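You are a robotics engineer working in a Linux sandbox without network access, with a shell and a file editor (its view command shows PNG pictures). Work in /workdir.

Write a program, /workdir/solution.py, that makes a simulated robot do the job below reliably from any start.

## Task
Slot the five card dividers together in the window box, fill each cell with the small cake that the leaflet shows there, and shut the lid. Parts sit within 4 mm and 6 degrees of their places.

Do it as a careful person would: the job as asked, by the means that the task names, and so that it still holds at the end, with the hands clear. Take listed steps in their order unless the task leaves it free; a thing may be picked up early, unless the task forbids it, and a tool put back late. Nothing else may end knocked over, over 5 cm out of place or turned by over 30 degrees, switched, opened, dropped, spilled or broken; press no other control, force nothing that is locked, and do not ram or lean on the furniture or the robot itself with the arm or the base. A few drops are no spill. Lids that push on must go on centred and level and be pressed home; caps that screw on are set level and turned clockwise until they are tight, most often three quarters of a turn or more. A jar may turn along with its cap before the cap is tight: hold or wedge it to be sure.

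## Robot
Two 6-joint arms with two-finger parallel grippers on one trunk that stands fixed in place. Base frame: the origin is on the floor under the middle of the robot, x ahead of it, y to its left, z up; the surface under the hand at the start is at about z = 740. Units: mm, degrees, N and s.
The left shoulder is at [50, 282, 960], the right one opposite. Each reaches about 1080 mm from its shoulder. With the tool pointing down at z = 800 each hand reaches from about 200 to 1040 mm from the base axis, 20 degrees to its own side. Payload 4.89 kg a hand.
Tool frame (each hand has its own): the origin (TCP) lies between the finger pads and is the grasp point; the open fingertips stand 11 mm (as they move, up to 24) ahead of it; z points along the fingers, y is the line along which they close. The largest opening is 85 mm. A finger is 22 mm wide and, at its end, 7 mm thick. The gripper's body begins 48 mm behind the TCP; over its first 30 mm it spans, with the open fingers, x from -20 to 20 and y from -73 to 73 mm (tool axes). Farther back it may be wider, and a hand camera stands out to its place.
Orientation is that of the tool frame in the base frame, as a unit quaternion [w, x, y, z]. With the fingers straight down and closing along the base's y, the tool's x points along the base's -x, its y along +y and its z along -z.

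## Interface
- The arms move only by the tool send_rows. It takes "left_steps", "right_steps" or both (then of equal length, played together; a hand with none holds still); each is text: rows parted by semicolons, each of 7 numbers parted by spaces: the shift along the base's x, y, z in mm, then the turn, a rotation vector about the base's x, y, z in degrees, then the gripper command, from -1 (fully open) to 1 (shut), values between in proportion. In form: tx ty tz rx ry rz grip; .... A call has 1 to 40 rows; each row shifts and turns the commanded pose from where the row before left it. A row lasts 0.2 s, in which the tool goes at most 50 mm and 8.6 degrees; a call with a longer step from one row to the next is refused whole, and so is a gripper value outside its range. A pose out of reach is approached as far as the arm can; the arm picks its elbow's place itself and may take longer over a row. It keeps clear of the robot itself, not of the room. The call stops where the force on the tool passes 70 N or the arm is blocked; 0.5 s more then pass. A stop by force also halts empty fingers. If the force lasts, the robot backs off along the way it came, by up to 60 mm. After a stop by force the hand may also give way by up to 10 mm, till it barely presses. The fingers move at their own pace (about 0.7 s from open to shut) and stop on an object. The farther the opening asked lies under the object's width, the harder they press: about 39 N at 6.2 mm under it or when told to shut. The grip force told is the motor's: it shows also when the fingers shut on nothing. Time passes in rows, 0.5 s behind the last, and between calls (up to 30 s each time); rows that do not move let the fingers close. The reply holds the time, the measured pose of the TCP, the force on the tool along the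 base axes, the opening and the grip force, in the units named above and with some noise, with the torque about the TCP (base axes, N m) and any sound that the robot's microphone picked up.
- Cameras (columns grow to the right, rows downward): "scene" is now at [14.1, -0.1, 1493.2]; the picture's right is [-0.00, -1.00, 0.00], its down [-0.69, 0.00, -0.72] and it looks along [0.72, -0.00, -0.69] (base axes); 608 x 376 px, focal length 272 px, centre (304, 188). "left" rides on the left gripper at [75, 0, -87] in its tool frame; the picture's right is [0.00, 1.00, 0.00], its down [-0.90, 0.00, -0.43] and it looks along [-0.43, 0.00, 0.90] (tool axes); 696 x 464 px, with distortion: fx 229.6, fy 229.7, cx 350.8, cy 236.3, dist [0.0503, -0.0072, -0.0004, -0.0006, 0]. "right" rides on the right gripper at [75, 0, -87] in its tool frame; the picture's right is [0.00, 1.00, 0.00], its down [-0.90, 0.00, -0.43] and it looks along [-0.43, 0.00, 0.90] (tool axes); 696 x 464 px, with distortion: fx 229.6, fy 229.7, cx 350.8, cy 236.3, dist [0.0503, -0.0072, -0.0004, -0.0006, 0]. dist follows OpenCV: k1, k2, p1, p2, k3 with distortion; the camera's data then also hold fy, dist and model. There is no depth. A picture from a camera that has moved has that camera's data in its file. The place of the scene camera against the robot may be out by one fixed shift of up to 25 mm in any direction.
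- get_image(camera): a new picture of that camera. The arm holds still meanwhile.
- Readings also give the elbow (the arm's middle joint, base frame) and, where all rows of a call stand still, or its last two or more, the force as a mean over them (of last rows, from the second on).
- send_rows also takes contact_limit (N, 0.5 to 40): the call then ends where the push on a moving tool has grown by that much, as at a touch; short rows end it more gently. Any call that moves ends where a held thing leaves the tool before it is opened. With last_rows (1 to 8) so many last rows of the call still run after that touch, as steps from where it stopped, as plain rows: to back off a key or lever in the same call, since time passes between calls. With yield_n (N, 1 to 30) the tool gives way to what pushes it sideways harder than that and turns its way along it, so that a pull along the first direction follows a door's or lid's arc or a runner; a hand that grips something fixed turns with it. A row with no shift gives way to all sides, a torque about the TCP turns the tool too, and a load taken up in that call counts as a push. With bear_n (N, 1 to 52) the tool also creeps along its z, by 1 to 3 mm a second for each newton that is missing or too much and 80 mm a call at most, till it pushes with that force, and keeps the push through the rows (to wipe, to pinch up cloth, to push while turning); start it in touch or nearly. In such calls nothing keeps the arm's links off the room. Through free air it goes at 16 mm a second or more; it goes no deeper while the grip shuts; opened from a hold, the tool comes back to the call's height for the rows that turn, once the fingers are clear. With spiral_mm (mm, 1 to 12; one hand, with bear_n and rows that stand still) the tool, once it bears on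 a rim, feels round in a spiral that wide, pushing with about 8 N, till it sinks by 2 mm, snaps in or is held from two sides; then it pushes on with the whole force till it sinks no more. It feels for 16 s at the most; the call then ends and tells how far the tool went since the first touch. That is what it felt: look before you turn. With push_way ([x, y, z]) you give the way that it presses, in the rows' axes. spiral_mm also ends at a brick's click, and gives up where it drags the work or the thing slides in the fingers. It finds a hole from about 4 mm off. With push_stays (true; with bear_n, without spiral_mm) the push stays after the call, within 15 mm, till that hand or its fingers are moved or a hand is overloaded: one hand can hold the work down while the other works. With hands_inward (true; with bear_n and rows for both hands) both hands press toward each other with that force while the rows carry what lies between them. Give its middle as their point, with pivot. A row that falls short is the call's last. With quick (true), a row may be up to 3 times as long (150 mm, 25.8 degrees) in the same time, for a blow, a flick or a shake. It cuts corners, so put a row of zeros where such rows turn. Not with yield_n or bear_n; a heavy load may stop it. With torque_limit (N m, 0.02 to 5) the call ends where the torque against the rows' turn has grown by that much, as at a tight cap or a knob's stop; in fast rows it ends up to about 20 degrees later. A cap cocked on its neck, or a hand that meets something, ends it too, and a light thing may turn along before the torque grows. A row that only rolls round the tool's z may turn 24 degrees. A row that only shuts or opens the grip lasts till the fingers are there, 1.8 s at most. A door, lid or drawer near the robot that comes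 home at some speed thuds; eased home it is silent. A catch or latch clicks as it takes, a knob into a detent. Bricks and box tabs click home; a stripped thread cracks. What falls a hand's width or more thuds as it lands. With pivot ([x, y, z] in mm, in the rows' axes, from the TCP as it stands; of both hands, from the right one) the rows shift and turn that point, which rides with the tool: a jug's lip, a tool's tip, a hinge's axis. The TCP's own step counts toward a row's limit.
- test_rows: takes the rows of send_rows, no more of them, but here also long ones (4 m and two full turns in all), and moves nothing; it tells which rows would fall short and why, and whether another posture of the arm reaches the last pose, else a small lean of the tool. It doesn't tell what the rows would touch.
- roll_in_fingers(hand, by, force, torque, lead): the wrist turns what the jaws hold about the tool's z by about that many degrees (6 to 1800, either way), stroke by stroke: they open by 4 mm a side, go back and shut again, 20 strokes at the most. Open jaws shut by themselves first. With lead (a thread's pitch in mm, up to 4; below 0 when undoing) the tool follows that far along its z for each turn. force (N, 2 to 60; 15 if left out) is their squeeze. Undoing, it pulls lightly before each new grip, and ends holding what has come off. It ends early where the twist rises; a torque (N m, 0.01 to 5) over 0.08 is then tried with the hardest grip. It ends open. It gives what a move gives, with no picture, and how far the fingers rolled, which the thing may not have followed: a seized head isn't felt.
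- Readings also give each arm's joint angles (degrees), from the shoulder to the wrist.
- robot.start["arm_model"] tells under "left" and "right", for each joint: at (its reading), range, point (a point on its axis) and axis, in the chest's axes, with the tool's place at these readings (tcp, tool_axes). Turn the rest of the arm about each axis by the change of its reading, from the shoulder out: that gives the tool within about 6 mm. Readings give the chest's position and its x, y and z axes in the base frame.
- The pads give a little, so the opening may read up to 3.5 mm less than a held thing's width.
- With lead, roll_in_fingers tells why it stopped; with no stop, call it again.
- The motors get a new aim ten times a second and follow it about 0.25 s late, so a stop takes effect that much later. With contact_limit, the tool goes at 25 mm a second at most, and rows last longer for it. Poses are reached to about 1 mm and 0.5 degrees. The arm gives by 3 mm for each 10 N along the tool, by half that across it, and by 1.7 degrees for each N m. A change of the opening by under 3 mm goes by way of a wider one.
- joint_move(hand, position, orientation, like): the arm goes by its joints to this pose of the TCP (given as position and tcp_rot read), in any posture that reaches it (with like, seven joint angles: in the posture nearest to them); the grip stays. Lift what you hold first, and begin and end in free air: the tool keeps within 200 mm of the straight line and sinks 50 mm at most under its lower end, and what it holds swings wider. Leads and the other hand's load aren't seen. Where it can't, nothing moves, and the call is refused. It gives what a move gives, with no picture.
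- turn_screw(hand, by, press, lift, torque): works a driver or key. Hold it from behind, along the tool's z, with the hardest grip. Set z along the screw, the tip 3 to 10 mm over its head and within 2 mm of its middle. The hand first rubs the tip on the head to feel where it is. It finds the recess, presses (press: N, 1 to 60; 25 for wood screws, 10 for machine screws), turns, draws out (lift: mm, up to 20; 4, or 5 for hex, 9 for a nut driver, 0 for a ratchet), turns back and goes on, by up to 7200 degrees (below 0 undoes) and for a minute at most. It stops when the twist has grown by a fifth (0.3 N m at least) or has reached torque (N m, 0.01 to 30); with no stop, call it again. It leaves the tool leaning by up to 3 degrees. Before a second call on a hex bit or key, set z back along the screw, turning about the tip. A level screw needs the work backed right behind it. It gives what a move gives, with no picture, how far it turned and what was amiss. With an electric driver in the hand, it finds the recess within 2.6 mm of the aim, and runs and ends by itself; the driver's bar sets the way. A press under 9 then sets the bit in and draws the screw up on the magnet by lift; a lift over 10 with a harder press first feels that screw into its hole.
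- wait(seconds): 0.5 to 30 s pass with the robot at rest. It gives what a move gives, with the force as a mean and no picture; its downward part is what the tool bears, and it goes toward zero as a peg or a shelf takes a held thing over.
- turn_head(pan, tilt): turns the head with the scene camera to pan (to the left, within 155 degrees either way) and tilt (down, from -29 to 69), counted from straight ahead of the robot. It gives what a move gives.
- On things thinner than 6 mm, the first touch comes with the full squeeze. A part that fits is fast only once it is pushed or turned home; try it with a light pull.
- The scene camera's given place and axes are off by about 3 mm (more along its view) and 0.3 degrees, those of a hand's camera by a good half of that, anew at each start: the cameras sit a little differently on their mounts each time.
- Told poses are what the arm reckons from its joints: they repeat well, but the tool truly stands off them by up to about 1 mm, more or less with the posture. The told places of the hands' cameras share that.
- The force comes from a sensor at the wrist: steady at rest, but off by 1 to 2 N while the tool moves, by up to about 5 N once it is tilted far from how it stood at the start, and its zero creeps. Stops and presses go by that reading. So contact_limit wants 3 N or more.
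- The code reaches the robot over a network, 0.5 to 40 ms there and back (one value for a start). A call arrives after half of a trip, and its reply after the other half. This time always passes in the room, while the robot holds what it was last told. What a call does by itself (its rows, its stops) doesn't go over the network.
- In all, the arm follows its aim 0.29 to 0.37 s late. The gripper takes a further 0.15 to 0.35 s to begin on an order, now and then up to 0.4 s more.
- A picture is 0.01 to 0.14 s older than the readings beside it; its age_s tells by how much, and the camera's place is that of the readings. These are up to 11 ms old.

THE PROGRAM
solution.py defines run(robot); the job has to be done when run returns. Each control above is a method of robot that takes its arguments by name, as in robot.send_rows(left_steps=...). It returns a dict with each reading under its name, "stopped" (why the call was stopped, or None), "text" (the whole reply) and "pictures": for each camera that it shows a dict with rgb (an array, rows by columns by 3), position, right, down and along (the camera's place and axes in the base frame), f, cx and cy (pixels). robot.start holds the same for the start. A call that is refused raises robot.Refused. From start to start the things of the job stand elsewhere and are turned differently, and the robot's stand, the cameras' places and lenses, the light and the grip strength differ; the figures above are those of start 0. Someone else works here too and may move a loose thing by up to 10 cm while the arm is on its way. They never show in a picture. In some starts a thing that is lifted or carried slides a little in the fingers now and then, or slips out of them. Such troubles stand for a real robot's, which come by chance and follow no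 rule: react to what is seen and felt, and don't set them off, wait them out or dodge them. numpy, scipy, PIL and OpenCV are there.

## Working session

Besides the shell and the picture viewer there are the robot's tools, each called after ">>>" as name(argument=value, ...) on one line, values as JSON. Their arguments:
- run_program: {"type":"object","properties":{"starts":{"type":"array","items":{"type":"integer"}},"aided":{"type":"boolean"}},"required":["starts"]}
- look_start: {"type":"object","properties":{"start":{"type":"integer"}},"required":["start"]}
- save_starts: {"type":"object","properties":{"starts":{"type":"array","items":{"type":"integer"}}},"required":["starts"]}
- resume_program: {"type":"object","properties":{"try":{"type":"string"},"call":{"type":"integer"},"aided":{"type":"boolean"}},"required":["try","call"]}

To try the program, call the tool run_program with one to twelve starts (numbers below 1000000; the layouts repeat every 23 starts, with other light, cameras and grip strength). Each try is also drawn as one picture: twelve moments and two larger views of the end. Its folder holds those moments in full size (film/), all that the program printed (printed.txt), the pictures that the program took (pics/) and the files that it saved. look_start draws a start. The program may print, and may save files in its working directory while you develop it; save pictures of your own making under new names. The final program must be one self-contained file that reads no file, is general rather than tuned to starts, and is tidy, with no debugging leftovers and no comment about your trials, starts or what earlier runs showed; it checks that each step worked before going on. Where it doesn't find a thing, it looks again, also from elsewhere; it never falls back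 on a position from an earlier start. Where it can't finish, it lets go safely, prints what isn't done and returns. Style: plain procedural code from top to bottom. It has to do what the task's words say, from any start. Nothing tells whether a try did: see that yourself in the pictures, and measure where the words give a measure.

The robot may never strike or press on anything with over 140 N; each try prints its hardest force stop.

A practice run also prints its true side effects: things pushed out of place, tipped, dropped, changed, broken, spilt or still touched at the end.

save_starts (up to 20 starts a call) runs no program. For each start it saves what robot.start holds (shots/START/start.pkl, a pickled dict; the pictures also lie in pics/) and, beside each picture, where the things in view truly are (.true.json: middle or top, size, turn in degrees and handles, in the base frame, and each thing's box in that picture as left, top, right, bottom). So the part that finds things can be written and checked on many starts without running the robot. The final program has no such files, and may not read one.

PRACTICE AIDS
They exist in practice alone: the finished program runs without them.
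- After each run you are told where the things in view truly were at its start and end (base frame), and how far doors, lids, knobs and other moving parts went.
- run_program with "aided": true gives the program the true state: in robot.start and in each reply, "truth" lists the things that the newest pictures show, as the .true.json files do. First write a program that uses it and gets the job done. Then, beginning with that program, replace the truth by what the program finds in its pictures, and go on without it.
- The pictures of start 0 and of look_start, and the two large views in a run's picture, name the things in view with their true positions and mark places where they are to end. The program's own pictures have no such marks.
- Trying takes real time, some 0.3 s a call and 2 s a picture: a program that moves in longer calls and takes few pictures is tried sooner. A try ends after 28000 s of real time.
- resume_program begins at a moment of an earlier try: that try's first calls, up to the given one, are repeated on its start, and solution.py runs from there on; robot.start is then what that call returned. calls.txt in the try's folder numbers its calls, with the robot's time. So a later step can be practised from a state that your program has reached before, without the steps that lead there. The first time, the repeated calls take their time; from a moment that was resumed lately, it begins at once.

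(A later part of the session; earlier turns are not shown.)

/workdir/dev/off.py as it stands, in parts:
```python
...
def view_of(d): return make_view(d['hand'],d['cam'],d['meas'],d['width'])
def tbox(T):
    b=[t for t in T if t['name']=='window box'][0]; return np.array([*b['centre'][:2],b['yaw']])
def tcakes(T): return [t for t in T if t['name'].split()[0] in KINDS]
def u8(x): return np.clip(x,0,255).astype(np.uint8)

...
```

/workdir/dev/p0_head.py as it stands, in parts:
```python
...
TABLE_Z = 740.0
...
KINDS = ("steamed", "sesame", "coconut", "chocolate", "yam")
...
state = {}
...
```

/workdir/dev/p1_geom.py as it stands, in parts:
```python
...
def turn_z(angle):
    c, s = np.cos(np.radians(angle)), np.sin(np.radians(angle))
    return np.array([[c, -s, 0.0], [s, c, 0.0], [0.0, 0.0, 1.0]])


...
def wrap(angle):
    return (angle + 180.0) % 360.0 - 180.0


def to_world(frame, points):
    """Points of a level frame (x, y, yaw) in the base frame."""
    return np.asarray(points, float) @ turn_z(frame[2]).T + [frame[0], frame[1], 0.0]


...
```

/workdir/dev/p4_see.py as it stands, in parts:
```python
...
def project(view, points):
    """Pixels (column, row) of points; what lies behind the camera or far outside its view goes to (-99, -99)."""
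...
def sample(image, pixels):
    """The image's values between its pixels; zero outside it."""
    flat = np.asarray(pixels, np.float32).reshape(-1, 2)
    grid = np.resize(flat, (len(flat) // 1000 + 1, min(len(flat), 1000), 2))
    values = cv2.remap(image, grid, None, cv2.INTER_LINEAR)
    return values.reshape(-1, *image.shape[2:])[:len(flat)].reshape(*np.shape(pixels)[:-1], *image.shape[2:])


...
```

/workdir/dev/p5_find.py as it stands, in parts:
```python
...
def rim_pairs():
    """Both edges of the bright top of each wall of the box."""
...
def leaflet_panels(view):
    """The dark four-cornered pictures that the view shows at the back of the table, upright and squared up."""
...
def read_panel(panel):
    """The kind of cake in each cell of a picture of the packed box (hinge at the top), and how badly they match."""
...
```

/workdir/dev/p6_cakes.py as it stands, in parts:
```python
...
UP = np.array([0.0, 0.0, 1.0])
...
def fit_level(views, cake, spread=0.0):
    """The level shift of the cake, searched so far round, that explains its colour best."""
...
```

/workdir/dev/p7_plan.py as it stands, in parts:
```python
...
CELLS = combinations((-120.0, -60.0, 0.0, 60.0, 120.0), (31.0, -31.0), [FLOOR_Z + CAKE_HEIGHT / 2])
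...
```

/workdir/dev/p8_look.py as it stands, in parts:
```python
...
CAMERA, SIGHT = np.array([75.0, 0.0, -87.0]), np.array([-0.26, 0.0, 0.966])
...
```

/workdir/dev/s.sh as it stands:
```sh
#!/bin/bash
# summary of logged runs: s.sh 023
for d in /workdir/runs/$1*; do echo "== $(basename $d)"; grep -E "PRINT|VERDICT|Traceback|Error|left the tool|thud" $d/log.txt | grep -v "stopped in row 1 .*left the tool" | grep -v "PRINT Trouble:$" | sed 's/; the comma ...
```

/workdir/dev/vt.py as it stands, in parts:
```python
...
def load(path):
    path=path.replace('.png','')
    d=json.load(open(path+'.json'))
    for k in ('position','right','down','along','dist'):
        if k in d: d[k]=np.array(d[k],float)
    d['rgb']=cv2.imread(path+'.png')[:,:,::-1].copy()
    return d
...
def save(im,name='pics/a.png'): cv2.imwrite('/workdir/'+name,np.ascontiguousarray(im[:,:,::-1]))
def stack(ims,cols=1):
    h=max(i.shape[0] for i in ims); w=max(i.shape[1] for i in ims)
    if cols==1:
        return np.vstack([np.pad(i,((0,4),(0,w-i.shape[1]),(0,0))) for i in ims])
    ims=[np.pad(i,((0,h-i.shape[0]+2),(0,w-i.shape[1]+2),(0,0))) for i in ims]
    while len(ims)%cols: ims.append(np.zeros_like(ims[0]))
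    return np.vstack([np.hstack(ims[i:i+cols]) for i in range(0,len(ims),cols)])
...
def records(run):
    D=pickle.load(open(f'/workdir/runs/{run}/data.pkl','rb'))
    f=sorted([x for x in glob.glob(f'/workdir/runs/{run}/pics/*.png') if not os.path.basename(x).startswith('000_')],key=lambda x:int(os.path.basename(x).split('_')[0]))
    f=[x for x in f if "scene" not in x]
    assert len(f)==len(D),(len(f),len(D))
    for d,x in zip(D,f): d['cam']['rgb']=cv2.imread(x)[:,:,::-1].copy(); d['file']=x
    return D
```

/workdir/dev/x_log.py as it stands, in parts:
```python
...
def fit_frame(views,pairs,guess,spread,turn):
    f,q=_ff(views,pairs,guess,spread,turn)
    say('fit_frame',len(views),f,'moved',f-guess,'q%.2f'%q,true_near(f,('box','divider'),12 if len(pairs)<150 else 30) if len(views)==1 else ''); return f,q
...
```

```bash
cd /workdir; dev/s.sh 027 330; grep -A9 "shut_lid" runs/027_start112/log.txt | cut -c1-200
```

```text
== 027_start112
 456   614  VERDICT n=15 lo(-0.9,-0.3,0 y-0 t0) sh(-0.8,-0.6,0 y-0 t3) sh(-0.7,0.0,0 y-0 t3) sh(-0.3,-0.3,0 y-0 t2) sh(-1.1,-0.1,0 y-0 t0) ste(0.4,0.4,0 t0) ste(0.2,0.7,0 t0) ses(0.2,1.3,0 t0) ses(0.8,0.1,0 t0) coc(-0.0,0.3,0 t0) coc(-0.3,0.6,0 t0) cho(0.1,0.9,0 t0) cho(-0.2,1.2,0 t0) yam(1.5,0.2,0 t0) yam(-1.1,2.1,0 t0)
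== 027_start115
 292   404  PRINT the cake has slid in the fingers
 496   689  VERDICT n=15 lo(-0.4,-0.9,0 y-0 t0) sh(0.0,0.0,0 y1 t0) sh(-0.9,-0.3,0 y-0 t0) sh(-0.5,-0.2,0 y-0 t3) sh(-1.4,-0.5,0 y-0 t0) ste(0.8,0.3,0 t0) ste(0.7,-1.3,0 t0) ses(-0.7,-0.3,0 t0) ses(1.7,-0.8,0 t0) coc(-1.2,0.3,0 t0) coc(-0.1,-0.8,0 t0) cho(-1.0,-1.1,0 t0) cho(-1.2,-0.5,0 t0) yam(0.3,-1.4,0 t0) yam(-0.8,-0.3,0 t0)
== 027_start116
 229   320     rows left [787.  288.6 833.9] F [-0.8 -0.2  0.2] w 40.0 g 0.1 STOP  3 (left hand): the held thing left the tool
 229   320  PRINT the left hand was stopped:  3 (left hand): the held thing left the tool
 361   489    rows left [743.   85.6 890.2] F [ 0.4  0.5 -0.7] w 42.8 g 0.0 STOP  35 (left hand): the held thing left the tool
 361   489  PRINT the left hand was stopped:  35 (left hand): the held thing left the tool
 432   574  PRINT no coconut cake can be brought to its cell
 480   635  PRINT no coconut cake can be brought to its cell
 527   699  PRINT no coconut cake can be brought to its cell
 575   761  PRINT no coconut cake can be brought to its cell
 622   833  PRINT no coconut cake can be brought to its cell
 624   837  PRINT Not done:
 624   837  PRINT no coconut cake can be brought to its cell
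 626   840  VERDICT n=15 lo(0.0,0.0,0 y0 t0) sh(-0.0,0.1,0 y0 t0) !!sh(-0.0,0.0,0 y-9 t1) !!sh(0.0,-0.0,0 y6 t1) sh(0.0,-0.1,0 y0 t0) ste(1.0,0.1,0 t0) ste(-0.1,1.1,0 t0) !!ses(1.9,-3.0,0 t0) ses(-0.1,0.0,0 t0) !!coc(10.0,2.6,2 t76) coc(2.0,-1.1,0 t0) !!cho(124.8,225.9,-2 t0) !!cho(-143.1,144.9,-2 t0) !!yam(-111.4,-305.5,-14 t0)
== 027_start117
 347   490  VERDICT n=15 lo(1.0,-0.3,0 y0 t0) sh(1.0,-0.0,0 y-1 t0) sh(0.9,-0.5,0 y0 t0) sh(1.0,-0.0,0 y0 t0) sh(1.0,-0.5,0 y0 t0) ste(-1.0,0.2,0 t0) ste(-0.1,0.0,0 t0) ses(-0.2,-0.5,0 t0) ses(0.1,0.5,0 t0) coc(-0.2,-0.9,0 t0) coc(-0.0,-0.0,0 t0) cho(0.2,0.5,0 t0) cho(-0.6,1.7,0 t0) yam(-0.9,0.2,0 t0) yam(2.0,-0.4,0 t0)
== 027_start121
 501   732    rows left [ 592.2 -146.5  889.9] F [ 0.6  0.4 -0.5] w 40.1 g 0.1 STOP  7 (left hand): the held thing left the tool heard: thud
 501   732  PRINT the left hand was stopped:  7 (left hand): the held thing left the tool
 686  1011  VERDICT n=15 lo(-0.7,-0.7,0 y0 t0) sh(-0.5,-0.2,0 y0 t0) sh(-0.4,-0.3,0 y0 t0) sh(-1.0,-1.1,0 y-1 t2) sh(-0.9,-1.2,0 y-1 t0) ste(0.1,-0.7,0 t0) ste(-1.2,-1.1,0 t0) !!ses(-1.9,-3.3,0 t0) ses(-0.5,-0.0,0 t0) coc(-0.3,-0.6,0 t0) coc(-0.4,-0.1,0 t0) cho(-0.2,-0.7,0 t0) cho(-1.7,-1.6,0 t0) yam(-1.5,0.7,0 t0) yam(-1.6,-1.7
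== 027_start122
 515   701  VERDICT n=15 lo(0.0,0.0,0 y1 t0) sh(0.0,0.1,0 y1 t0) sh(-0.5,0.6,0 y1 t0) sh(-0.0,0.7,0 y1 t3) sh(-0.9,0.3,0 y1 t0) ste(-0.6,-1.6,0 t0) ste(-1.0,1.3,0 t0) ses(0.2,-0.6,0 t0) ses(-0.1,0.1,0 t0) coc(0.1,0.8,0 t0) coc(0.3,0.1,0 t0) cho(-0.2,0.6,0 t0) cho(-1.3,1.7,0 t0) yam(0.5,0.0,0 t0) yam(0.7,-0.6,0 t0)
== 027_start125
  43    70  PRINT the leaflet cannot be read
  87   130  PRINT the leaflet cannot be read
 131   187  PRINT the leaflet cannot be read
 175   243  PRINT the leaflet cannot be read
 220   299  PRINT the leaflet cannot be read
 222   300  PRINT Not done:
 222   300  PRINT the leaflet cannot be read
 224   303  VERDICT n=15 !!lo(189.3,-77.8,-2 y89 t0) !!sh(137.6,-153.1,-2 y-1 t0) !!sh(175.6,-152.5,-2 y-1 t0) !!sh(213.6,-152.8,-2 y-1 t0) !!sh(251.6,-153.2,-2 y-1 t0) !!ste(-224.0,-185.8,-2 t0) !!ste(146.1,-171.3,-2 t0) !!ses(504.8,6.9,-14 t0) !!ses(-365.5,27.0,-14 t180) !!coc(-273.9,-69.5,-2 t0) !!coc(380.4,5.5,-14 t0) !!cho(
== 027_start129
 342   477  PRINT a cake is not where it was
 484   684  VERDICT n=15 lo(-1.0,-0.0,0 y-0 t0) sh(-1.0,-0.4,0 y1 t1) sh(-1.0,0.2,0 y-0 t0) sh(-1.0,0.8,0 y1 t0) sh(-1.0,0.3,0 y1 t0) ste(1.2,-2.1,0 t0) ste(-1.2,-0.2,0 t0) ses(-0.2,-0.6,0 t0) ses(0.2,0.4,0 t0) coc(-0.2,-1.0,0 t0) coc(-0.8,-0.0,0 t0) !!cho(-3.1,-1.5,0 t0) cho(0.2,0.6,0 t0) yam(-1.1,-1.9,0 t0) yam(0.2,0.2,0 t0)
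 446   586  shut_lid
 448   589   fit_frame 1 [ 764.5  -30.6 -109. ] moved [ 2.  -1.6 -0.1] q0.65 TRUE(windo [765. -29. 775.] yaw-109 t0) TRUE(long  [765. -28. 769.] yaw71 t0) TRUE(short [754. -57. 769.] yaw-19 t2)
 453   610   rows right [672.    0.5 814.7] F [0.6 0.1 2.9] w 70.6 g 1.6 
 456   614  VERDICT n=15 lo(-0.9,-0.3,0 y-0 t0) sh(-0.8,-0.6,0 y-0 t3) sh(-0.7,0.0,0 y-0 t3) sh(-0.3,-0.3,0 y-0 t2) sh(-1.1,-0.1,0 y-0 t0) ste(0.4,0.4,0 t0) ste(0.2,0.7,0 t0) ses(0.2,1.3,0 t0) ses(0.8
```

View /workdir/runs/027_start112/film.png

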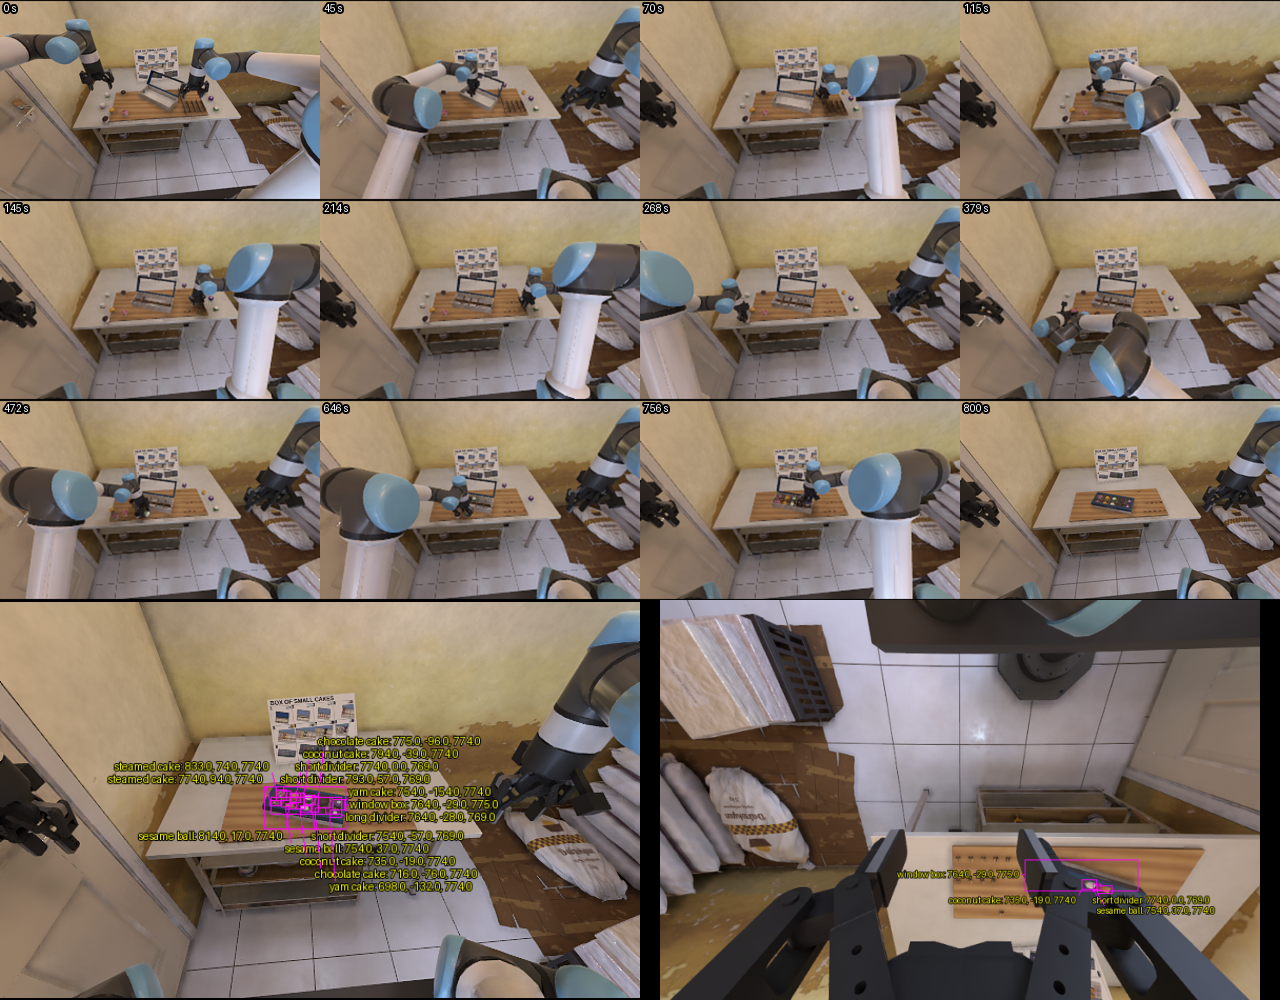

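```bash
cd /workdir; ls runs/027_start112/film runs/027_start112/pics | tail -22; python3 - <<'E'
import cv2,glob,numpy as np
ims=[]
for r in ('027_start112','027_start115','027_start117','027_start121','027_start122','027_start129','026_start97','026_start100'):
    f=sorted(glob.glob(f'runs/{r}/film/*.png'))[-1]; im=cv2.imread(f)[120:280,220:440]
    im=cv2.resize(im,None,fx=1.6,fy=1.6,interpolation=cv2.INTER_CUBIC); cv2.putText(im,r,(5,20),0,0.6,(0,0,255),2); ims.append(im)
cv2.imwrite('pics/a.png',np.vstack([np.hstack(ims[i:i+4]) for i in (0,4)]))
E
cat runs/027_start112/printed.txt | head; grep -rl "lid turns" runs/02[5-7]* | head
```

```text
459_left.json
459_left.png
463_right.json
463_right.png
465_right.json
465_right.png
472_right.json
472_right.png
478_right.json
478_right.png
480_right.json
480_right.png
482_right.json
482_right.png
489_right.json
489_right.png
495_right.json
495_right.png
497_right.json
497_right.png
507_scene.json
507_scene.png
```

View /workdir/pics/a.png

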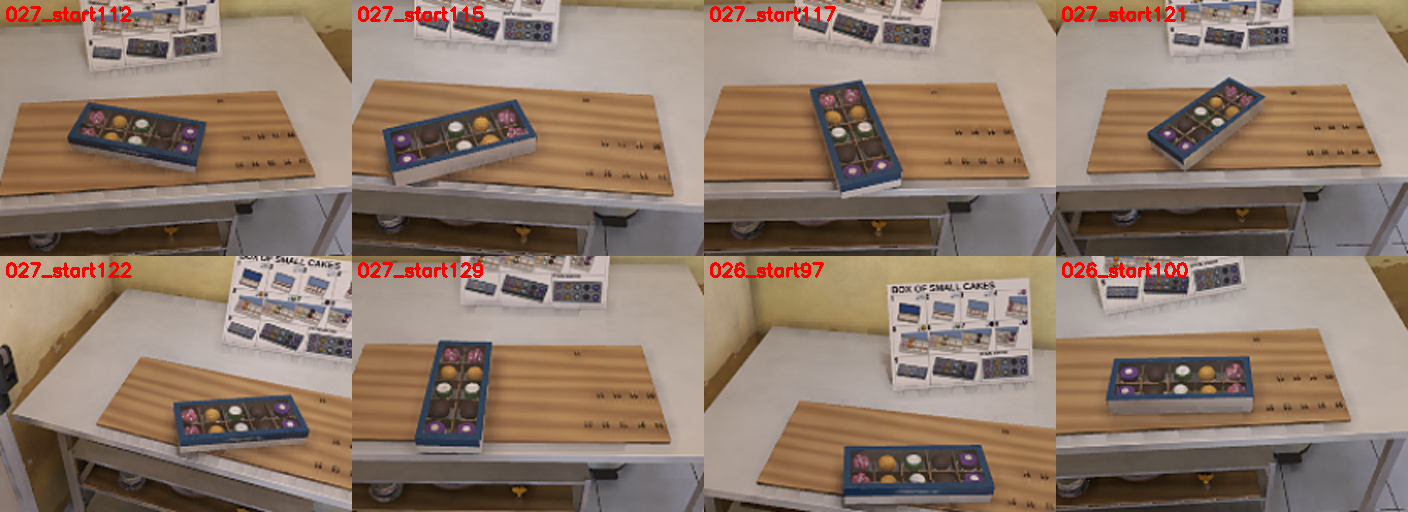

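```bash
cd /workdir; python3 - <<'E'
import sys,pickle
D=pickle.load(open('runs/027_start112/data.pkl','rb'))
for d in (D[1],D[-1]):
    print(d['n'],[t for t in d['truth'] if 'window' in t['name'] or 'lid' in t['name']])
print({t['name'] for d in D for t in d['truth']})
E
cat shots/20/pics/000_scene.true.json | head -c 900; ls runs/027_start112/ runs/011_start9 runs/00[5-9]* | head -60
```

```text
5 [{'name': 'window box', 'centre': [826.0, -68.0, 775.0], 'size': [305.0, 127.0, 46.0], 'yaw': -130.0, 'tilt': 0, 'foot_top_z': [752.0, 798.0]}]
448 [{'name': 'window box', 'centre': [765.0, -29.0, 775.0], 'size': [305.0, 127.0, 46.0], 'yaw': -109.0, 'tilt': 0, 'foot_top_z': [752.0, 798.0]}]
{'door lever', 'window box', 'small cake board', 'long divider', 'coconut cake', 'short divider', 'window box lid', 'sesame ball', 'door', 'steamed cake', 'chocolate cake', 'yam cake'}
{"time_s": 0.0, "things": [{"name": "window box", "centre": [826.0, -68.0, 775.0], "size": [305.0, 127.0, 46.0], "yaw": -130.0, "tilt": 0, "foot_top_z": [752.0, 798.0], "box": [267, 157, 340, 206]}, {"name": "long divider", "centre": [788.0, -260.0, 766.0], "size": [298.0, 3.0, 28.0], "yaw": 0.0, "tilt": 0, "foot_top_z": [752.0, 780.0], "box": [339, 162, 355, 212]}, {"name": "short divider", "centre": [713.0, -298.0, 766.0], "size": [120.0, 3.0, 28.0], "yaw": 0.0, "tilt": 0, "foot_top_z": [752.0, 780.0], "box": [355, 184, 363, 209]}, {"name": "short divider", "centre": [713.0, -336.0, 766.0], "size": [120.0, 3.0, 28.0], "yaw": 0.0, "tilt": 0, "foot_top_z": [752.0, 780.0], "box": [363, 184, 372, 208]}, {"name": "short divider", "centre": [713.0, -374.0, 766.0], "size": [120.0, 3.0, 28.0], "yaw": 0.0, "tilt": 0, "foot_top_z": [752.0, 780.0], "box": [371, 183, 382, 207]}, {"name": "short diruns/005_start9:
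calls.txt
film
film.png
pics
printed.txt
solution.py

runs/006_start9:
calls.txt
film
film.png
pics
printed.txt
solution.py

runs/007_start9:
calls.txt
film
film.png
pics
printed.txt
solution.py

runs/008_start19:
calls.txt
film
film.png
log.txt
pics
printed.txt
solution.py

runs/009_start19:
calls.txt
film
film.png
log.txt
pics
printed.txt
solution.py

runs/011_start9:
calls.txt
data.pkl
film
film.png
log.txt
pics
printed.txt
solution.py

runs/027_start112/:
calls.txt
data.pkl
film
film.png
log.txt
pics
printed.txt
```

```bash
cd /workdir; python3 - <<'E'
import sys,pickle
for r in ('027_start112','027_start115','027_start129','027_start117','026_start97'):
    D=pickle.load(open(f'runs/{r}/data.pkl','rb'))
    L=[(d['n'],t) for d in D for t in d['truth'] if 'lid' in t['name']]
    print(r,len(L),D[-1]['n'],L[:1],L[-1:])
E
cat runs/011_start9/log.txt | tail -15 | cut -c1-200; tail -5 runs/007_start9/printed.txt | cut -c1-200;  tail -5 runs/009_start19/printed.txt | cut -c1-200
```

```text
027_start112 26 448 [(7, {'name': 'window box lid', 'centre': [908.0, -137.0, 863.0], 'handles': [[927.0, -152.0, 911.0]], 'moves': 'turns', 'axis': [0.64, 0.77, 0.0], 'pivot': [876.0, -110.0, 798.0], 'now': 125.7, 'shut_open': [0.0, 125.0]})] [(307, {'name': 'window box lid', 'centre': [871.0, -63.0, 861.0], 'handles': [[895.0, -72.0, 908.0]], 'moves': 'turns', 'axis': [0.32, 0.95, 0.0], 'pivot': [828.0, -49.0, 798.0], 'now': 128.3, 'shut_open': [0.0, 125.0]})]
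027_start115 0 488 [] []
027_start129 0 476 [] []
027_start117 18 339 [(46, {'name': 'window box lid', 'centre': [762.0, -106.0, 863.0], 'handles': [[768.0, -130.0, 911.0]], 'moves': 'turns', 'axis': [0.97, 0.25, 0.0], 'pivot': [752.0, -65.0, 798.0], 'now': 126.1, 'shut_open': [0.0, 125.0]})] [(305, {'name': 'window box lid', 'centre': [760.0, -103.0, 861.0], 'handles': [[766.0, -128.0, 909.0]], 'moves': 'turns', 'axis': [0.97, 0.26, 0.0], 'pivot': [748.0, -59.0, 798.0], 'now': 127.8, 'shut_open': [0.0, 125.0]})]
026_start97 0 453 [] []
{'kind': 'steamed', 'middle': array([637.,   7., 771.]), 'where': 'table', 'tilt': 0, 'yaw': -41.0} [612.9   7.  840.4   0.   72. ] [ True] [43.9]
{'kind': 'coconut', 'middle': array([ 665., -131.,  771.]), 'where': 'table', 'tilt': 0, 'yaw': -25.0} [ 640.9 -131.   840.4    0.    72. ] [ True] [32.7]
{'kind': 'yam', 'middle': array([742., -77., 771.]), 'where': 'table', 'tilt': 0, 'yaw': 164.0} [717.9 -77.  840.4   0.   72. ] [ True] [24.4]
{'kind': 'sesame', 'middle': array([729.,  87., 771.]), 'where': 'table', 'tilt': 0, 'yaw': 53.0} [704.9  87.  840.4   0.   72. ] [ True] [30.1]
{'kind': 'chocolate', 'middle': array([673., 204., 771.]), 'where': 'table', 'tilt': 0, 'yaw': -104.0} [648.9 204.  840.4   0.   72. ] [ True] [30.9]
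r err [ 0.1 -0.1  6.6] [-0.2  0.2 -0.1] t 140.6 [866.1, -50.1, 806.6] F [0.2, -0.1, 0.7] T [-0.02, 0.03, 0.0] w 2.4 32.9
grip 14 -> 14.1 0.2 t 142.2 F [0.3, 0.0, -0.1]
r err [ 0.3 -0.1  0. ] [-0.1  0.  -0.1] t 143.9 [866.3, -50.1, 860.0] F [0.8, -0.5, -0.9] T [0.07, 0.11, -0.01] w 14.1 0.0
[([866.0, -20.0, 775.0], -90.0, 0), ([866.0, -20.0, 769.0], -90.0, 0), ([863.0, -109.0, 790.0], 0.0, 22), ([866.0, 11.0, 769.0], 0.0, 0), ([866.0, -49.0, 769.0], 0.0, 0), ([713.0, -362.0, 766.0], 0.0,
r err [-0.7  0.  -0.2] [-0.1  0.  -0.1] t 145.3 [865.3, -50.0, 929.8] F [0.2, -0.9, -0.7] T [0.15, 0.04, -0.01] w 14.1 0.2
```

```bash
cd /workdir; python3 - <<'E'
import re,glob,numpy as np
for f in sorted(glob.glob('runs/02[67]*/log.txt')):
    out=[]
    for l in open(f):
        m=re.search(r'^\s*(\d+).*INHAND (\w+) \w+ \[(.*)\] tilt (\d+)',l)
        if m:
            v=np.array(m[3].split(),float)
            if np.abs(v).max()>2.0 or int(m[4])>2: out.append('%s:%s%s t%s'%(m[1],m[2][:4],v.tolist(),m[4]))
    print(f[5:17],*out)
E
grep -n -B8 "PRINT Trouble" runs/027_start115/log.txt | cut -c1-200; grep -n -B4 "PRINT Trouble" runs/027_start121/log.txt | cut -c1-200;  grep -n -B4 "PRINT Trouble" runs/027_start129/log.txt | cut -c1-200; grep -n -B4 "PRINT Trouble" runs/027_start116/log.txt | head -11 | cut -c1-200
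```

```text
026_start100 159:shor[0.9, -0.9, 2.3] t4 163:shor[0.9, -0.4, 2.1] t5 416:yam[-2.4, -0.0, -0.1] t1 432:yam[-2.6, 0.7, 0.4] t0
026_start107
026_start112
026_start97/
027_start112 440:yam[-3.3, 0.3, 1.0] t0
027_start115
027_start116 76:long[2.2, 0.6, -0.2] t1
027_start117 289:yam[-2.3, -0.1, -0.8] t0
027_start121
027_start122
027_start125
027_start129
141- 280   388   take_cake <sesame [ 900.3 -211.1  771. ] t0 q0.84 table> right [ 897.9 -211.1  794.1    0.     6. ]
142- 283   392    = follow_cake [-0.9 -1.5  0.   0.   0. ] <sesame [ 899.4 -212.6  771. ] t0 q0.84 table>TRUE(sesam [ 899. -212.  771.] yaw158 t0)
143- 285   394    = follow_cake [-0.4  0.2  0.   0.   0. ] <sesame [ 899.  -212.4  771. ] t0 q0.84 table>TRUE(sesam [ 899. -212.  771.] yaw158 t0)
144- 289   398    = lift_cake None w 40.5 g 0.2
145- 289   398   lower_cake <sesame [ 899.  -212.4  771. ] t0 q0.84 hand> right 2
146- 292   403    INHAND sesame ball [ 1.2 -0.9  0. ] tilt 1
147- 292   403    fit_frame 1 [707.  174.9 114.1] moved [ 3.6 -0.2 -0.2] q0.60 TRUE(windo [704. 175. 775.] yaw114 t0) TRUE(long  [705. 175. 769.] yaw-66 t0) TRUE(short [717. 147. 769.] yaw24 t0)
148- 292   404    fit_level <sesame [704.1 109.2 834.2] t0 q0.84 hand> moved [4.  1.8 0. ] inbox [-58.7  29.5 834.2] TRUE(sesam [700. 109. 834.] yaw32 t1)
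149: 292   404  PRINT Trouble:
243- 496   726    = follow_cake [ 0.3 -0.3  0.   0.   0. ] <coconut [ 652.  -197.2  771. ] t0 q0.69 table>TRUE(cocon [ 653. -197.  771.] yaw73 t0)
244- 500   730    = lift_cake None w 40.1 g 0.1
245- 500   730   lower_cake <coconut [ 652.  -197.2  771. ] t0 q0.69 hand> left 5
246- 501   732    rows left [ 592.2 -146.5  889.9] F [ 0.6  0.4 -0.5] w 40.1 g 0.1 STOP stopped in row 7 (left hand): the held thing left the tool; the commanded pose is now the measured one heard: th
247: 501   732  PRINT Trouble:
--
278- 558   814    = follow_cake [0. 0. 0. 0. 0.] <coconut [ 600.  -137.3  759. ] t0 q0.71 table>TRUE(cocon [ 601. -137.  759.] yaw85 t0)
279- 562   818    = lift_cake None w 40.1 g 1.0
280- 562   818   lower_cake <coconut [ 600.  -137.3  759. ] t0 q0.71 hand> left 5
281- 563   820    rows left [ 598.1 -137.4  821.8] F [ 0.3 -0.1 -1. ] w 40.1 g 1.0 STOP stopped in row 1 (left hand): the held thing left the tool; the commanded pose is now the measured one
282: 563   820  PRINT Trouble:
177- 328   457     rows left [717.  -98.4 790.9] F [-0.3  0.3  1.1] w 40.3 g 0.6 
178- 337   470    = inspect None <coconut [719.3 -93.6 771. ] t0 q0.74 table>TRUE(cocon [719. -94. 771.] yaw52 t0)
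179- 337   470   take_cake <coconut [719.3 -93.6 771. ] t0 q0.74 table> left [717.2 -94.9 794.1  30.    6. ]
180- 340   475    = follow_cake [-0.2 -1.1  0.   0.   0. ] <coconut [719.1 -94.8 771. ] t0 q0.74 table>TRUE(cocon [719. -94. 771.] yaw52 t0)
181: 342   477  PRINT Trouble:
110- 220   310   take_cake <steamed [788.  287.1 771. ] t0 q0.75 table> left [786.3 288.9 794.1 -45.    6. ]
111- 223   314    = follow_cake [-0.  -0.6  0.   0.   0. ] <steamed [788.  286.6 771. ] t0 q0.75 table>TRUE(steam [788. 288. 771.] yaw43 t0)
112- 225   316    = follow_cake [0.2 0.2 0.  0.  0. ] <steamed [788.2 286.7 771. ] t0 q0.75 table>TRUE(steam [788. 288. 771.] yaw43 t0)
113- 229   320     rows left [787.  288.6 833.9] F [-0.8 -0.2  0.2] w 40.0 g 0.1 STOP stopped in row 3 (left hand): the held thing left the tool; the commanded pose is now the measured one
114: 229   320  PRINT Trouble:
--
195- 356   479    = follow_cake [-0.3  0.2  0.   0.   0. ] <coconut [724.6 349.5 771. ] t0 q0.70 table>TRUE(cocon [724. 350. 771.] yaw-66 t0)
196- 360   483    = lift_cake None w 39.2 g 1.0
197- 360   483   lower_cake <coconut [724.6 349.5 771. ] t0 q0.70 hand> left 4
198- 361   489    rows left [743.   85.6 890.2] F [ 0.4  0.5 -0.7] w 42.8 g 0.0 STOP stopped in row 35 (left hand): the held thing left the tool; the commanded pose is now the measured one
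199: 361   489  PRINT Trouble:
```

```bash
cd /workdir; cat > /tmp/t.py <<'E'
exec(open('/workdir/dev/off.py').read())
D=vt.records('027_start125'); ims=[]
for d in [d for d in D if 'read_leaflet' in d['tag']][:8]:
    state.clear(); state.update(pickle.loads(d['state'])); v=view_of(d)
    P=leaflet_panels(v); print(d['n'],d['hand'],[(''.join(k[0:2] for k in read_panel(p)[0]),round(float(read_panel(p)[1]),3)) for p in P])
    y, z = np.meshgrid(np.arange(560.0, -560.0, -1.5), np.arange(960.0, 640.0, -1.5))
    pic=sample(v["rgb"], project(v, np.stack([1175.0 + 0.35 * (z - TABLE_Z), y, z], -1)))
    ims.append(u8(pic[:,200:620]))
    for p in P: ims[-1][-68:,155*0:155]=u8(p)
save(stack(ims,3))
E
python3 /tmp/t.py
```

```text
21 right [('costcococochcoyacoya', 1000.0)]
24 left [('ststcococococococoya', 1000.0), ('stcosecococochcoyaco', 1000.0), ('cosecococoststsestse', 1000.0)]
28 right []
31 left [('ststsecococochcoyaco', 1000.0)]
34 right [('chcocococostchcochch', 1000.0)]
37 left [('cocococococococococo', 1000.0), ('ststcosecocochcoyaya', 1000.0)]
40 right [('costcococochcoyacoya', 1000.0), ('cocococococosecosese', 1000.0), ('cosecostcoststsestse', 1000.0)]
43 left [('ststsesecocochchyaya', 0.138), ('cocococococococococo', 1000.0), ('cocococococococococh', 1000.0)]
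```

View /workdir/pics/a.png

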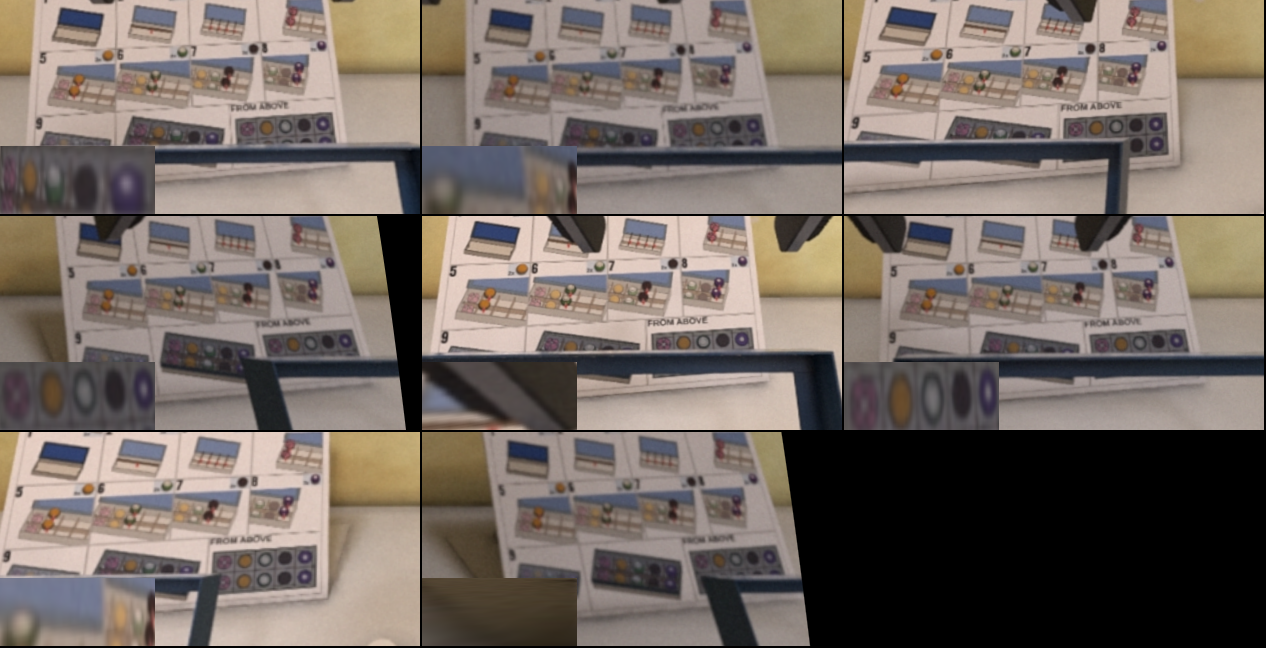

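```bash
cd /workdir
cat > /tmp/t.py <<'E'
exec(open('/workdir/dev/off.py').read())
rows=[]
for run in ['026_start97','026_start100','026_start107','027_start112','027_start115','027_start117','027_start121','027_start122','027_start129']:
    D=vt.records(run); L=[d for d in D if d['tag'][-1]=='lower_cake']
    for a,b in zip(L[:-1],L[1:]):
        sa=pickle.loads(a['state']); sb=pickle.loads(b['state']); h=a['hand']
        if sa['held'][h] is None or sb['held'][h] is not None: continue
        state.clear(); state.update(sa); v=view_of(a); cake=state['held'][h]
        place,axes=a['meas']; mid=place+axes@state['load'][h][0,:3]
        t=[t for t in tcakes(a['truth']) if np.linalg.norm(t['centre']-mid)<25]
        if not t: continue
        true_in=np.array(t[0]['centre'])
        box,q=fit_frame([v],rim_pairs(),state['box'],4.0,4/3)
        seen=fit_level([v],dict(cake,middle=mid),4.0)['middle']
        cell=np.argmin(np.linalg.norm(to_world(box,CELLS)[:,:2]-mid[:2],axis=1))
        # true box from all truth of this picture
        tb=tbox(a['truth']); tb[2]=box[2] if abs(wrap(tb[2]-box[2]))<0.6 else tb[2]
        ce=to_world(box,CELLS[cell])-to_world(tb,CELLS[cell])
        t2=[t for t in tcakes(b['truth']) if np.linalg.norm(t['centre']-to_world(tb,CELLS[cell]))<15]
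        if not t2: continue
        fin=np.array(t2[0]['centre']); 
        state.clear(); state.update(sb); v2=view_of(b)
        box2,q=fit_frame([v2],rim_pairs(),state['box'],4.0,4/3)
        c2=fit_level([v2],dict(cake,middle=to_world(box2,CELLS[cell]),axis=UP,where='cell'),4.0)['middle']
        R=turn_z(a['pose'][3])[:2,:2]
        drop=(fin-(true_in+b['meas'][0]-place))[:2]@R
        camd=(v['told']-(place+axes@CAMERA))@axes
        rows.append([KINDS.index(cake['kind']),*((true_in-mid)[:2]@R),*((seen-true_in)[:2]@R),*(ce[:2]@R),*drop,*((fin-to_world(tb,CELLS[cell]))[:2]@R),*(((c2-to_world(box2,CELLS[cell]))-(fin-to_world(tb,CELLS[cell])))[:2]@R),int(run.split('start')[1]),h=='left',a['n'],*camd])
R=np.array(rows); np.save('/tmp/R.npy',R)
names='inx iny seenx seeny cellx celly dropx dropy finx finy chkx chky'.split()
print(len(R)); print(*['%6s'%n for n in names])
print(*['%6.2f'%x for x in R[:,1:13].mean(0)]); print(*['%6.2f'%x for x in R[:,1:13].std(0)])
for k in range(5): print(*['%6.2f'%x for x in R[R[:,0]==k,1:13].mean(0)],KINDS[k])
for s in np.unique(R[:,13]):
    for l in (0,1):
        m=(R[:,13]==s)&(R[:,14]==l)
        if m.any(): print(*['%6.2f'%x for x in R[m,1:13].mean(0)],s,l,m.sum())
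print(np.corrcoef(R[:,[1,3,5]].T)); print(R[:,16:].std(0))
for r in R[np.hypot(R[:,9],R[:,10])>2.4]: print(*['%6.1f'%x for x in r[1:16]],KINDS[int(r[0])])
E
python3 /tmp/t.py
```

```text
90
   inx    iny  seenx  seeny  cellx  celly  dropx  dropy   finx   finy   chkx   chky
  0.57   0.10  -0.96  -0.16  -0.70  -0.28  -0.05  -0.03  -0.04  -0.17   1.22   0.10
  0.86   0.41   1.11   0.95   0.85   0.96   0.88   0.80   0.95   1.11   1.02   0.77
 -0.06   0.14  -0.24  -0.26  -0.52  -0.07  -0.10  -0.15  -0.65   0.01   1.99   0.04 steamed
 -0.01   0.21  -0.59  -0.23  -0.66  -0.36   0.10   0.15  -0.37  -0.05   1.65   0.12 sesame
  0.84   0.16  -0.86  -0.08  -0.47  -0.29  -0.29   0.00   0.04  -0.02   0.32   0.40 coconut
  0.72   0.08  -0.69  -0.18  -0.33  -0.37   0.15   0.02   0.55  -0.34   0.91  -0.27 chocolate
  1.37  -0.09  -2.41  -0.06  -1.52  -0.29  -0.11  -0.15   0.24  -0.44   1.25   0.19 yam
  1.04   0.05  -1.20  -0.39  -0.48  -0.72   0.49  -0.67   0.71  -0.98   0.95   0.67 97.0 0 4
  0.10  -0.10  -0.18   0.31  -0.40  -0.31   0.33  -0.21  -0.05  -0.46   1.16   0.39 97.0 1 6
  1.48   0.41  -1.63  -0.43  -1.43  -0.32   0.71   0.13   0.52   0.54   0.60   0.58 100.0 0 3
  0.37   0.20  -0.81  -0.65  -0.39  -0.72  -0.67   0.09  -0.57  -0.38   1.55   0.23 100.0 1 7
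  0.46  -0.10  -2.40   0.62  -1.46   0.59  -0.29  -0.45  -0.44  -0.07   0.77   0.28 107.0 0 4
  0.09  -0.15  -0.61  -0.38  -0.50  -0.08  -0.26  -0.21  -0.35  -0.24   0.99  -0.41 107.0 1 6
  1.87   0.41  -1.98  -0.62  -1.82  -1.11   0.08  -0.11   0.08  -0.55   2.38   0.57 112.0 0 4
  0.85   0.35  -0.89  -0.41  -1.25  -0.99  -0.00   0.24  -0.38  -0.65   1.78   0.39 112.0 1 6
  1.35   0.15  -2.85   0.44  -1.48   0.36  -0.60  -0.32  -0.06   0.18   0.41   0.43 115.0 0 2
  0.15   0.23  -1.07   0.15  -0.72   0.37   0.13   0.10   0.15   0.65   1.22  -0.23 115.0 1 8
  1.19  -0.30  -1.81  -0.61  -2.03  -0.79   0.13  -0.11  -0.49  -0.84   2.07   0.38 117.0 0 3
  0.36  -0.09  -0.52  -0.32  -0.46  -0.33  -0.26   0.33  -0.53  -0.21   1.62  -0.31 117.0 1 7
  0.35   0.09  -1.08   1.69  -0.87   1.31  -0.02   0.45  -0.24   1.84   1.26   0.01 121.0 0 4
  1.22   0.27  -0.96  -0.67  -0.39  -0.40  -0.29  -0.24   0.43  -0.51   0.65  -0.30 121.0 1 6
  0.15   0.44  -1.92  -2.04  -1.11  -1.15  -0.37  -1.31  -0.36  -1.80   1.76   0.24 122.0 0 2
 -0.25   0.06  -0.01   0.21   0.18   0.26   0.05   0.20   0.27   0.52   0.71  -0.45 122.0 1 8
  0.77  -0.08  -1.17  -0.97   0.04  -0.86  -0.58  -0.42   1.08  -1.36   0.12   1.08 129.0 0 2
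  0.78   0.08  -0.46  -0.07  -0.44  -0.71   0.17   0.24   0.15  -0.45   1.36   0.20 129.0 1 8
[[ 1.   -0.54 -0.42]
 [-0.54  1.    0.73]
 [-0.42  0.73  1.  ]]
[0.57 0.53 0.68]
   0.2    0.8   -0.4   -0.8   -0.6    0.8    0.3    1.5   -0.1    3.0    1.2   -0.8  100.0    0.0  330.0 sesame
  -0.5    0.2   -0.8    2.2   -0.6    1.5   -1.7    1.3   -1.8    3.0    1.0    0.5  121.0    0.0  424.0 sesame
   1.4   -0.1   -2.0   -0.2   -1.2   -2.1   -0.5   -1.0    0.3   -2.8    0.5    1.6  121.0    1.0  670.0 yam
   0.5    0.1   -0.6   -3.4   -0.7   -2.0   -0.5   -1.3   -0.8   -2.6    2.5    0.8  122.0    0.0  361.0 steamed
   1.5    0.0   -1.0    1.0   -0.6   -0.7    1.9   -0.2    2.7   -1.1    0.6    0.1  129.0    1.0  406.0 chocolate
   0.5    0.5   -0.6   -2.2    0.3   -1.6   -0.9   -1.8    1.0   -2.8    0.7    1.7  129.0    0.0  467.0 yam
```

```bash
cd /workdir; cat > /tmp/t2.py <<'E'
exec(open('/workdir/dev/off.py').read())
R=np.load('/tmp/R.npy'); cache={}
out=[]
for r in R:
    run=glob.glob('/workdir/runs/02[67]_start%d'%r[13])[-1].split('/')[-1]
    if run not in cache: cache[run]=pickle.load(open(f'/workdir/runs/{run}/data.pkl','rb'))
    d=[d for d in cache[run] if d['n']==r[15]][0]
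    lag=(d['meas'][0]-d['pose'][:3])@turn_z(d['pose'][3])
    base=np.median([ (np.array(e['cam']['position'])-e['meas'][0])@e['meas'][1] for e in cache[run] if e['hand']==d['hand']],0)
    mv=((np.array(d['cam']['position'])-d['meas'][0])@d['meas'][1]-base)@d['meas'][1].T@turn_z(d['pose'][3])
    out.append([r[3],r[4],r[5],r[6],d['cam'].get('age_s',-1),*lag,*mv])
out=np.array(out); print(np.corrcoef(out.T)[:4]); print(out.std(0)); print(out[np.argsort(-abs(out[:,1]))[:10]])
print({k:v for k,v in d['cam'].items()})
E
python3 /tmp/t2.py
```

```text
[[ 1.   -0.12  0.73 -0.04  0.21  0.12 -0.23  0.01  0.66  0.09  0.07]
 [-0.12  1.   -0.06  0.7   0.09 -0.04 -0.1   0.14 -0.26  0.73  0.01]
 [ 0.73 -0.06  1.    0.04  0.34  0.12 -0.11  0.09  0.58  0.03  0.07]
 [-0.04  0.7   0.04  1.    0.06 -0.03 -0.08  0.1  -0.25  0.61 -0.1 ]]
[1.11 0.95 0.85 0.96 0.04 0.46 0.51 0.43 0.59 0.57 0.15]
[[-0.6  -3.44 -0.74 -2.05  0.13  0.18  0.24 -0.33  0.77 -2.34 -0.15]
 [-2.54  2.49 -2.45  2.62  0.1  -0.4  -0.03 -0.03 -1.81  1.29 -0.01]
 [-1.49  2.46 -0.32  2.3   0.07  0.3   0.78  0.87 -0.98  1.99 -0.02]
 [-0.6  -2.24  0.26 -1.61  0.11 -0.05  0.95 -0.13  0.01 -1.88  0.16]
 [-0.85  2.24 -0.63  1.5   0.12 -0.23  0.53  0.37 -0.23  1.72 -0.06]
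 [ 0.27  2.08  0.01  1.1   0.1  -0.21 -1.18  0.27 -0.11  1.53  0.01]
 [-2.15 -1.94 -1.53 -2.46  0.04 -0.3   0.26  0.37 -0.83 -1.4   0.09]
 [-0.43 -1.72 -1.55 -1.84  0.05  0.1   0.33 -0.33 -0.22 -0.   -0.05]
 [-0.72 -1.61 -0.54 -0.61  0.12  0.59  0.28  0.47 -0.07 -0.21  0.08]
 [-3.07  1.57 -2.3   1.38  0.08 -0.04  1.41 -0.13 -2.44  0.66  0.21]]
{'position': array([683.8,  93.9, 936.8]), 'right': array([-0.73, -0.69,  0.  ]), 'down': array([-0.58,  0.62,  0.53]), 'along': array([-0.36,  0.38, -0.85]), 'f': 229.6, 'cx': 350.8, 'cy': 236.3, 'fy': 229.7, 'dist': array([ 0.05, -0.01, -0.  , -0.  ,  0.  ]), 'model': 'radial', 'age_s': 0.114}
```

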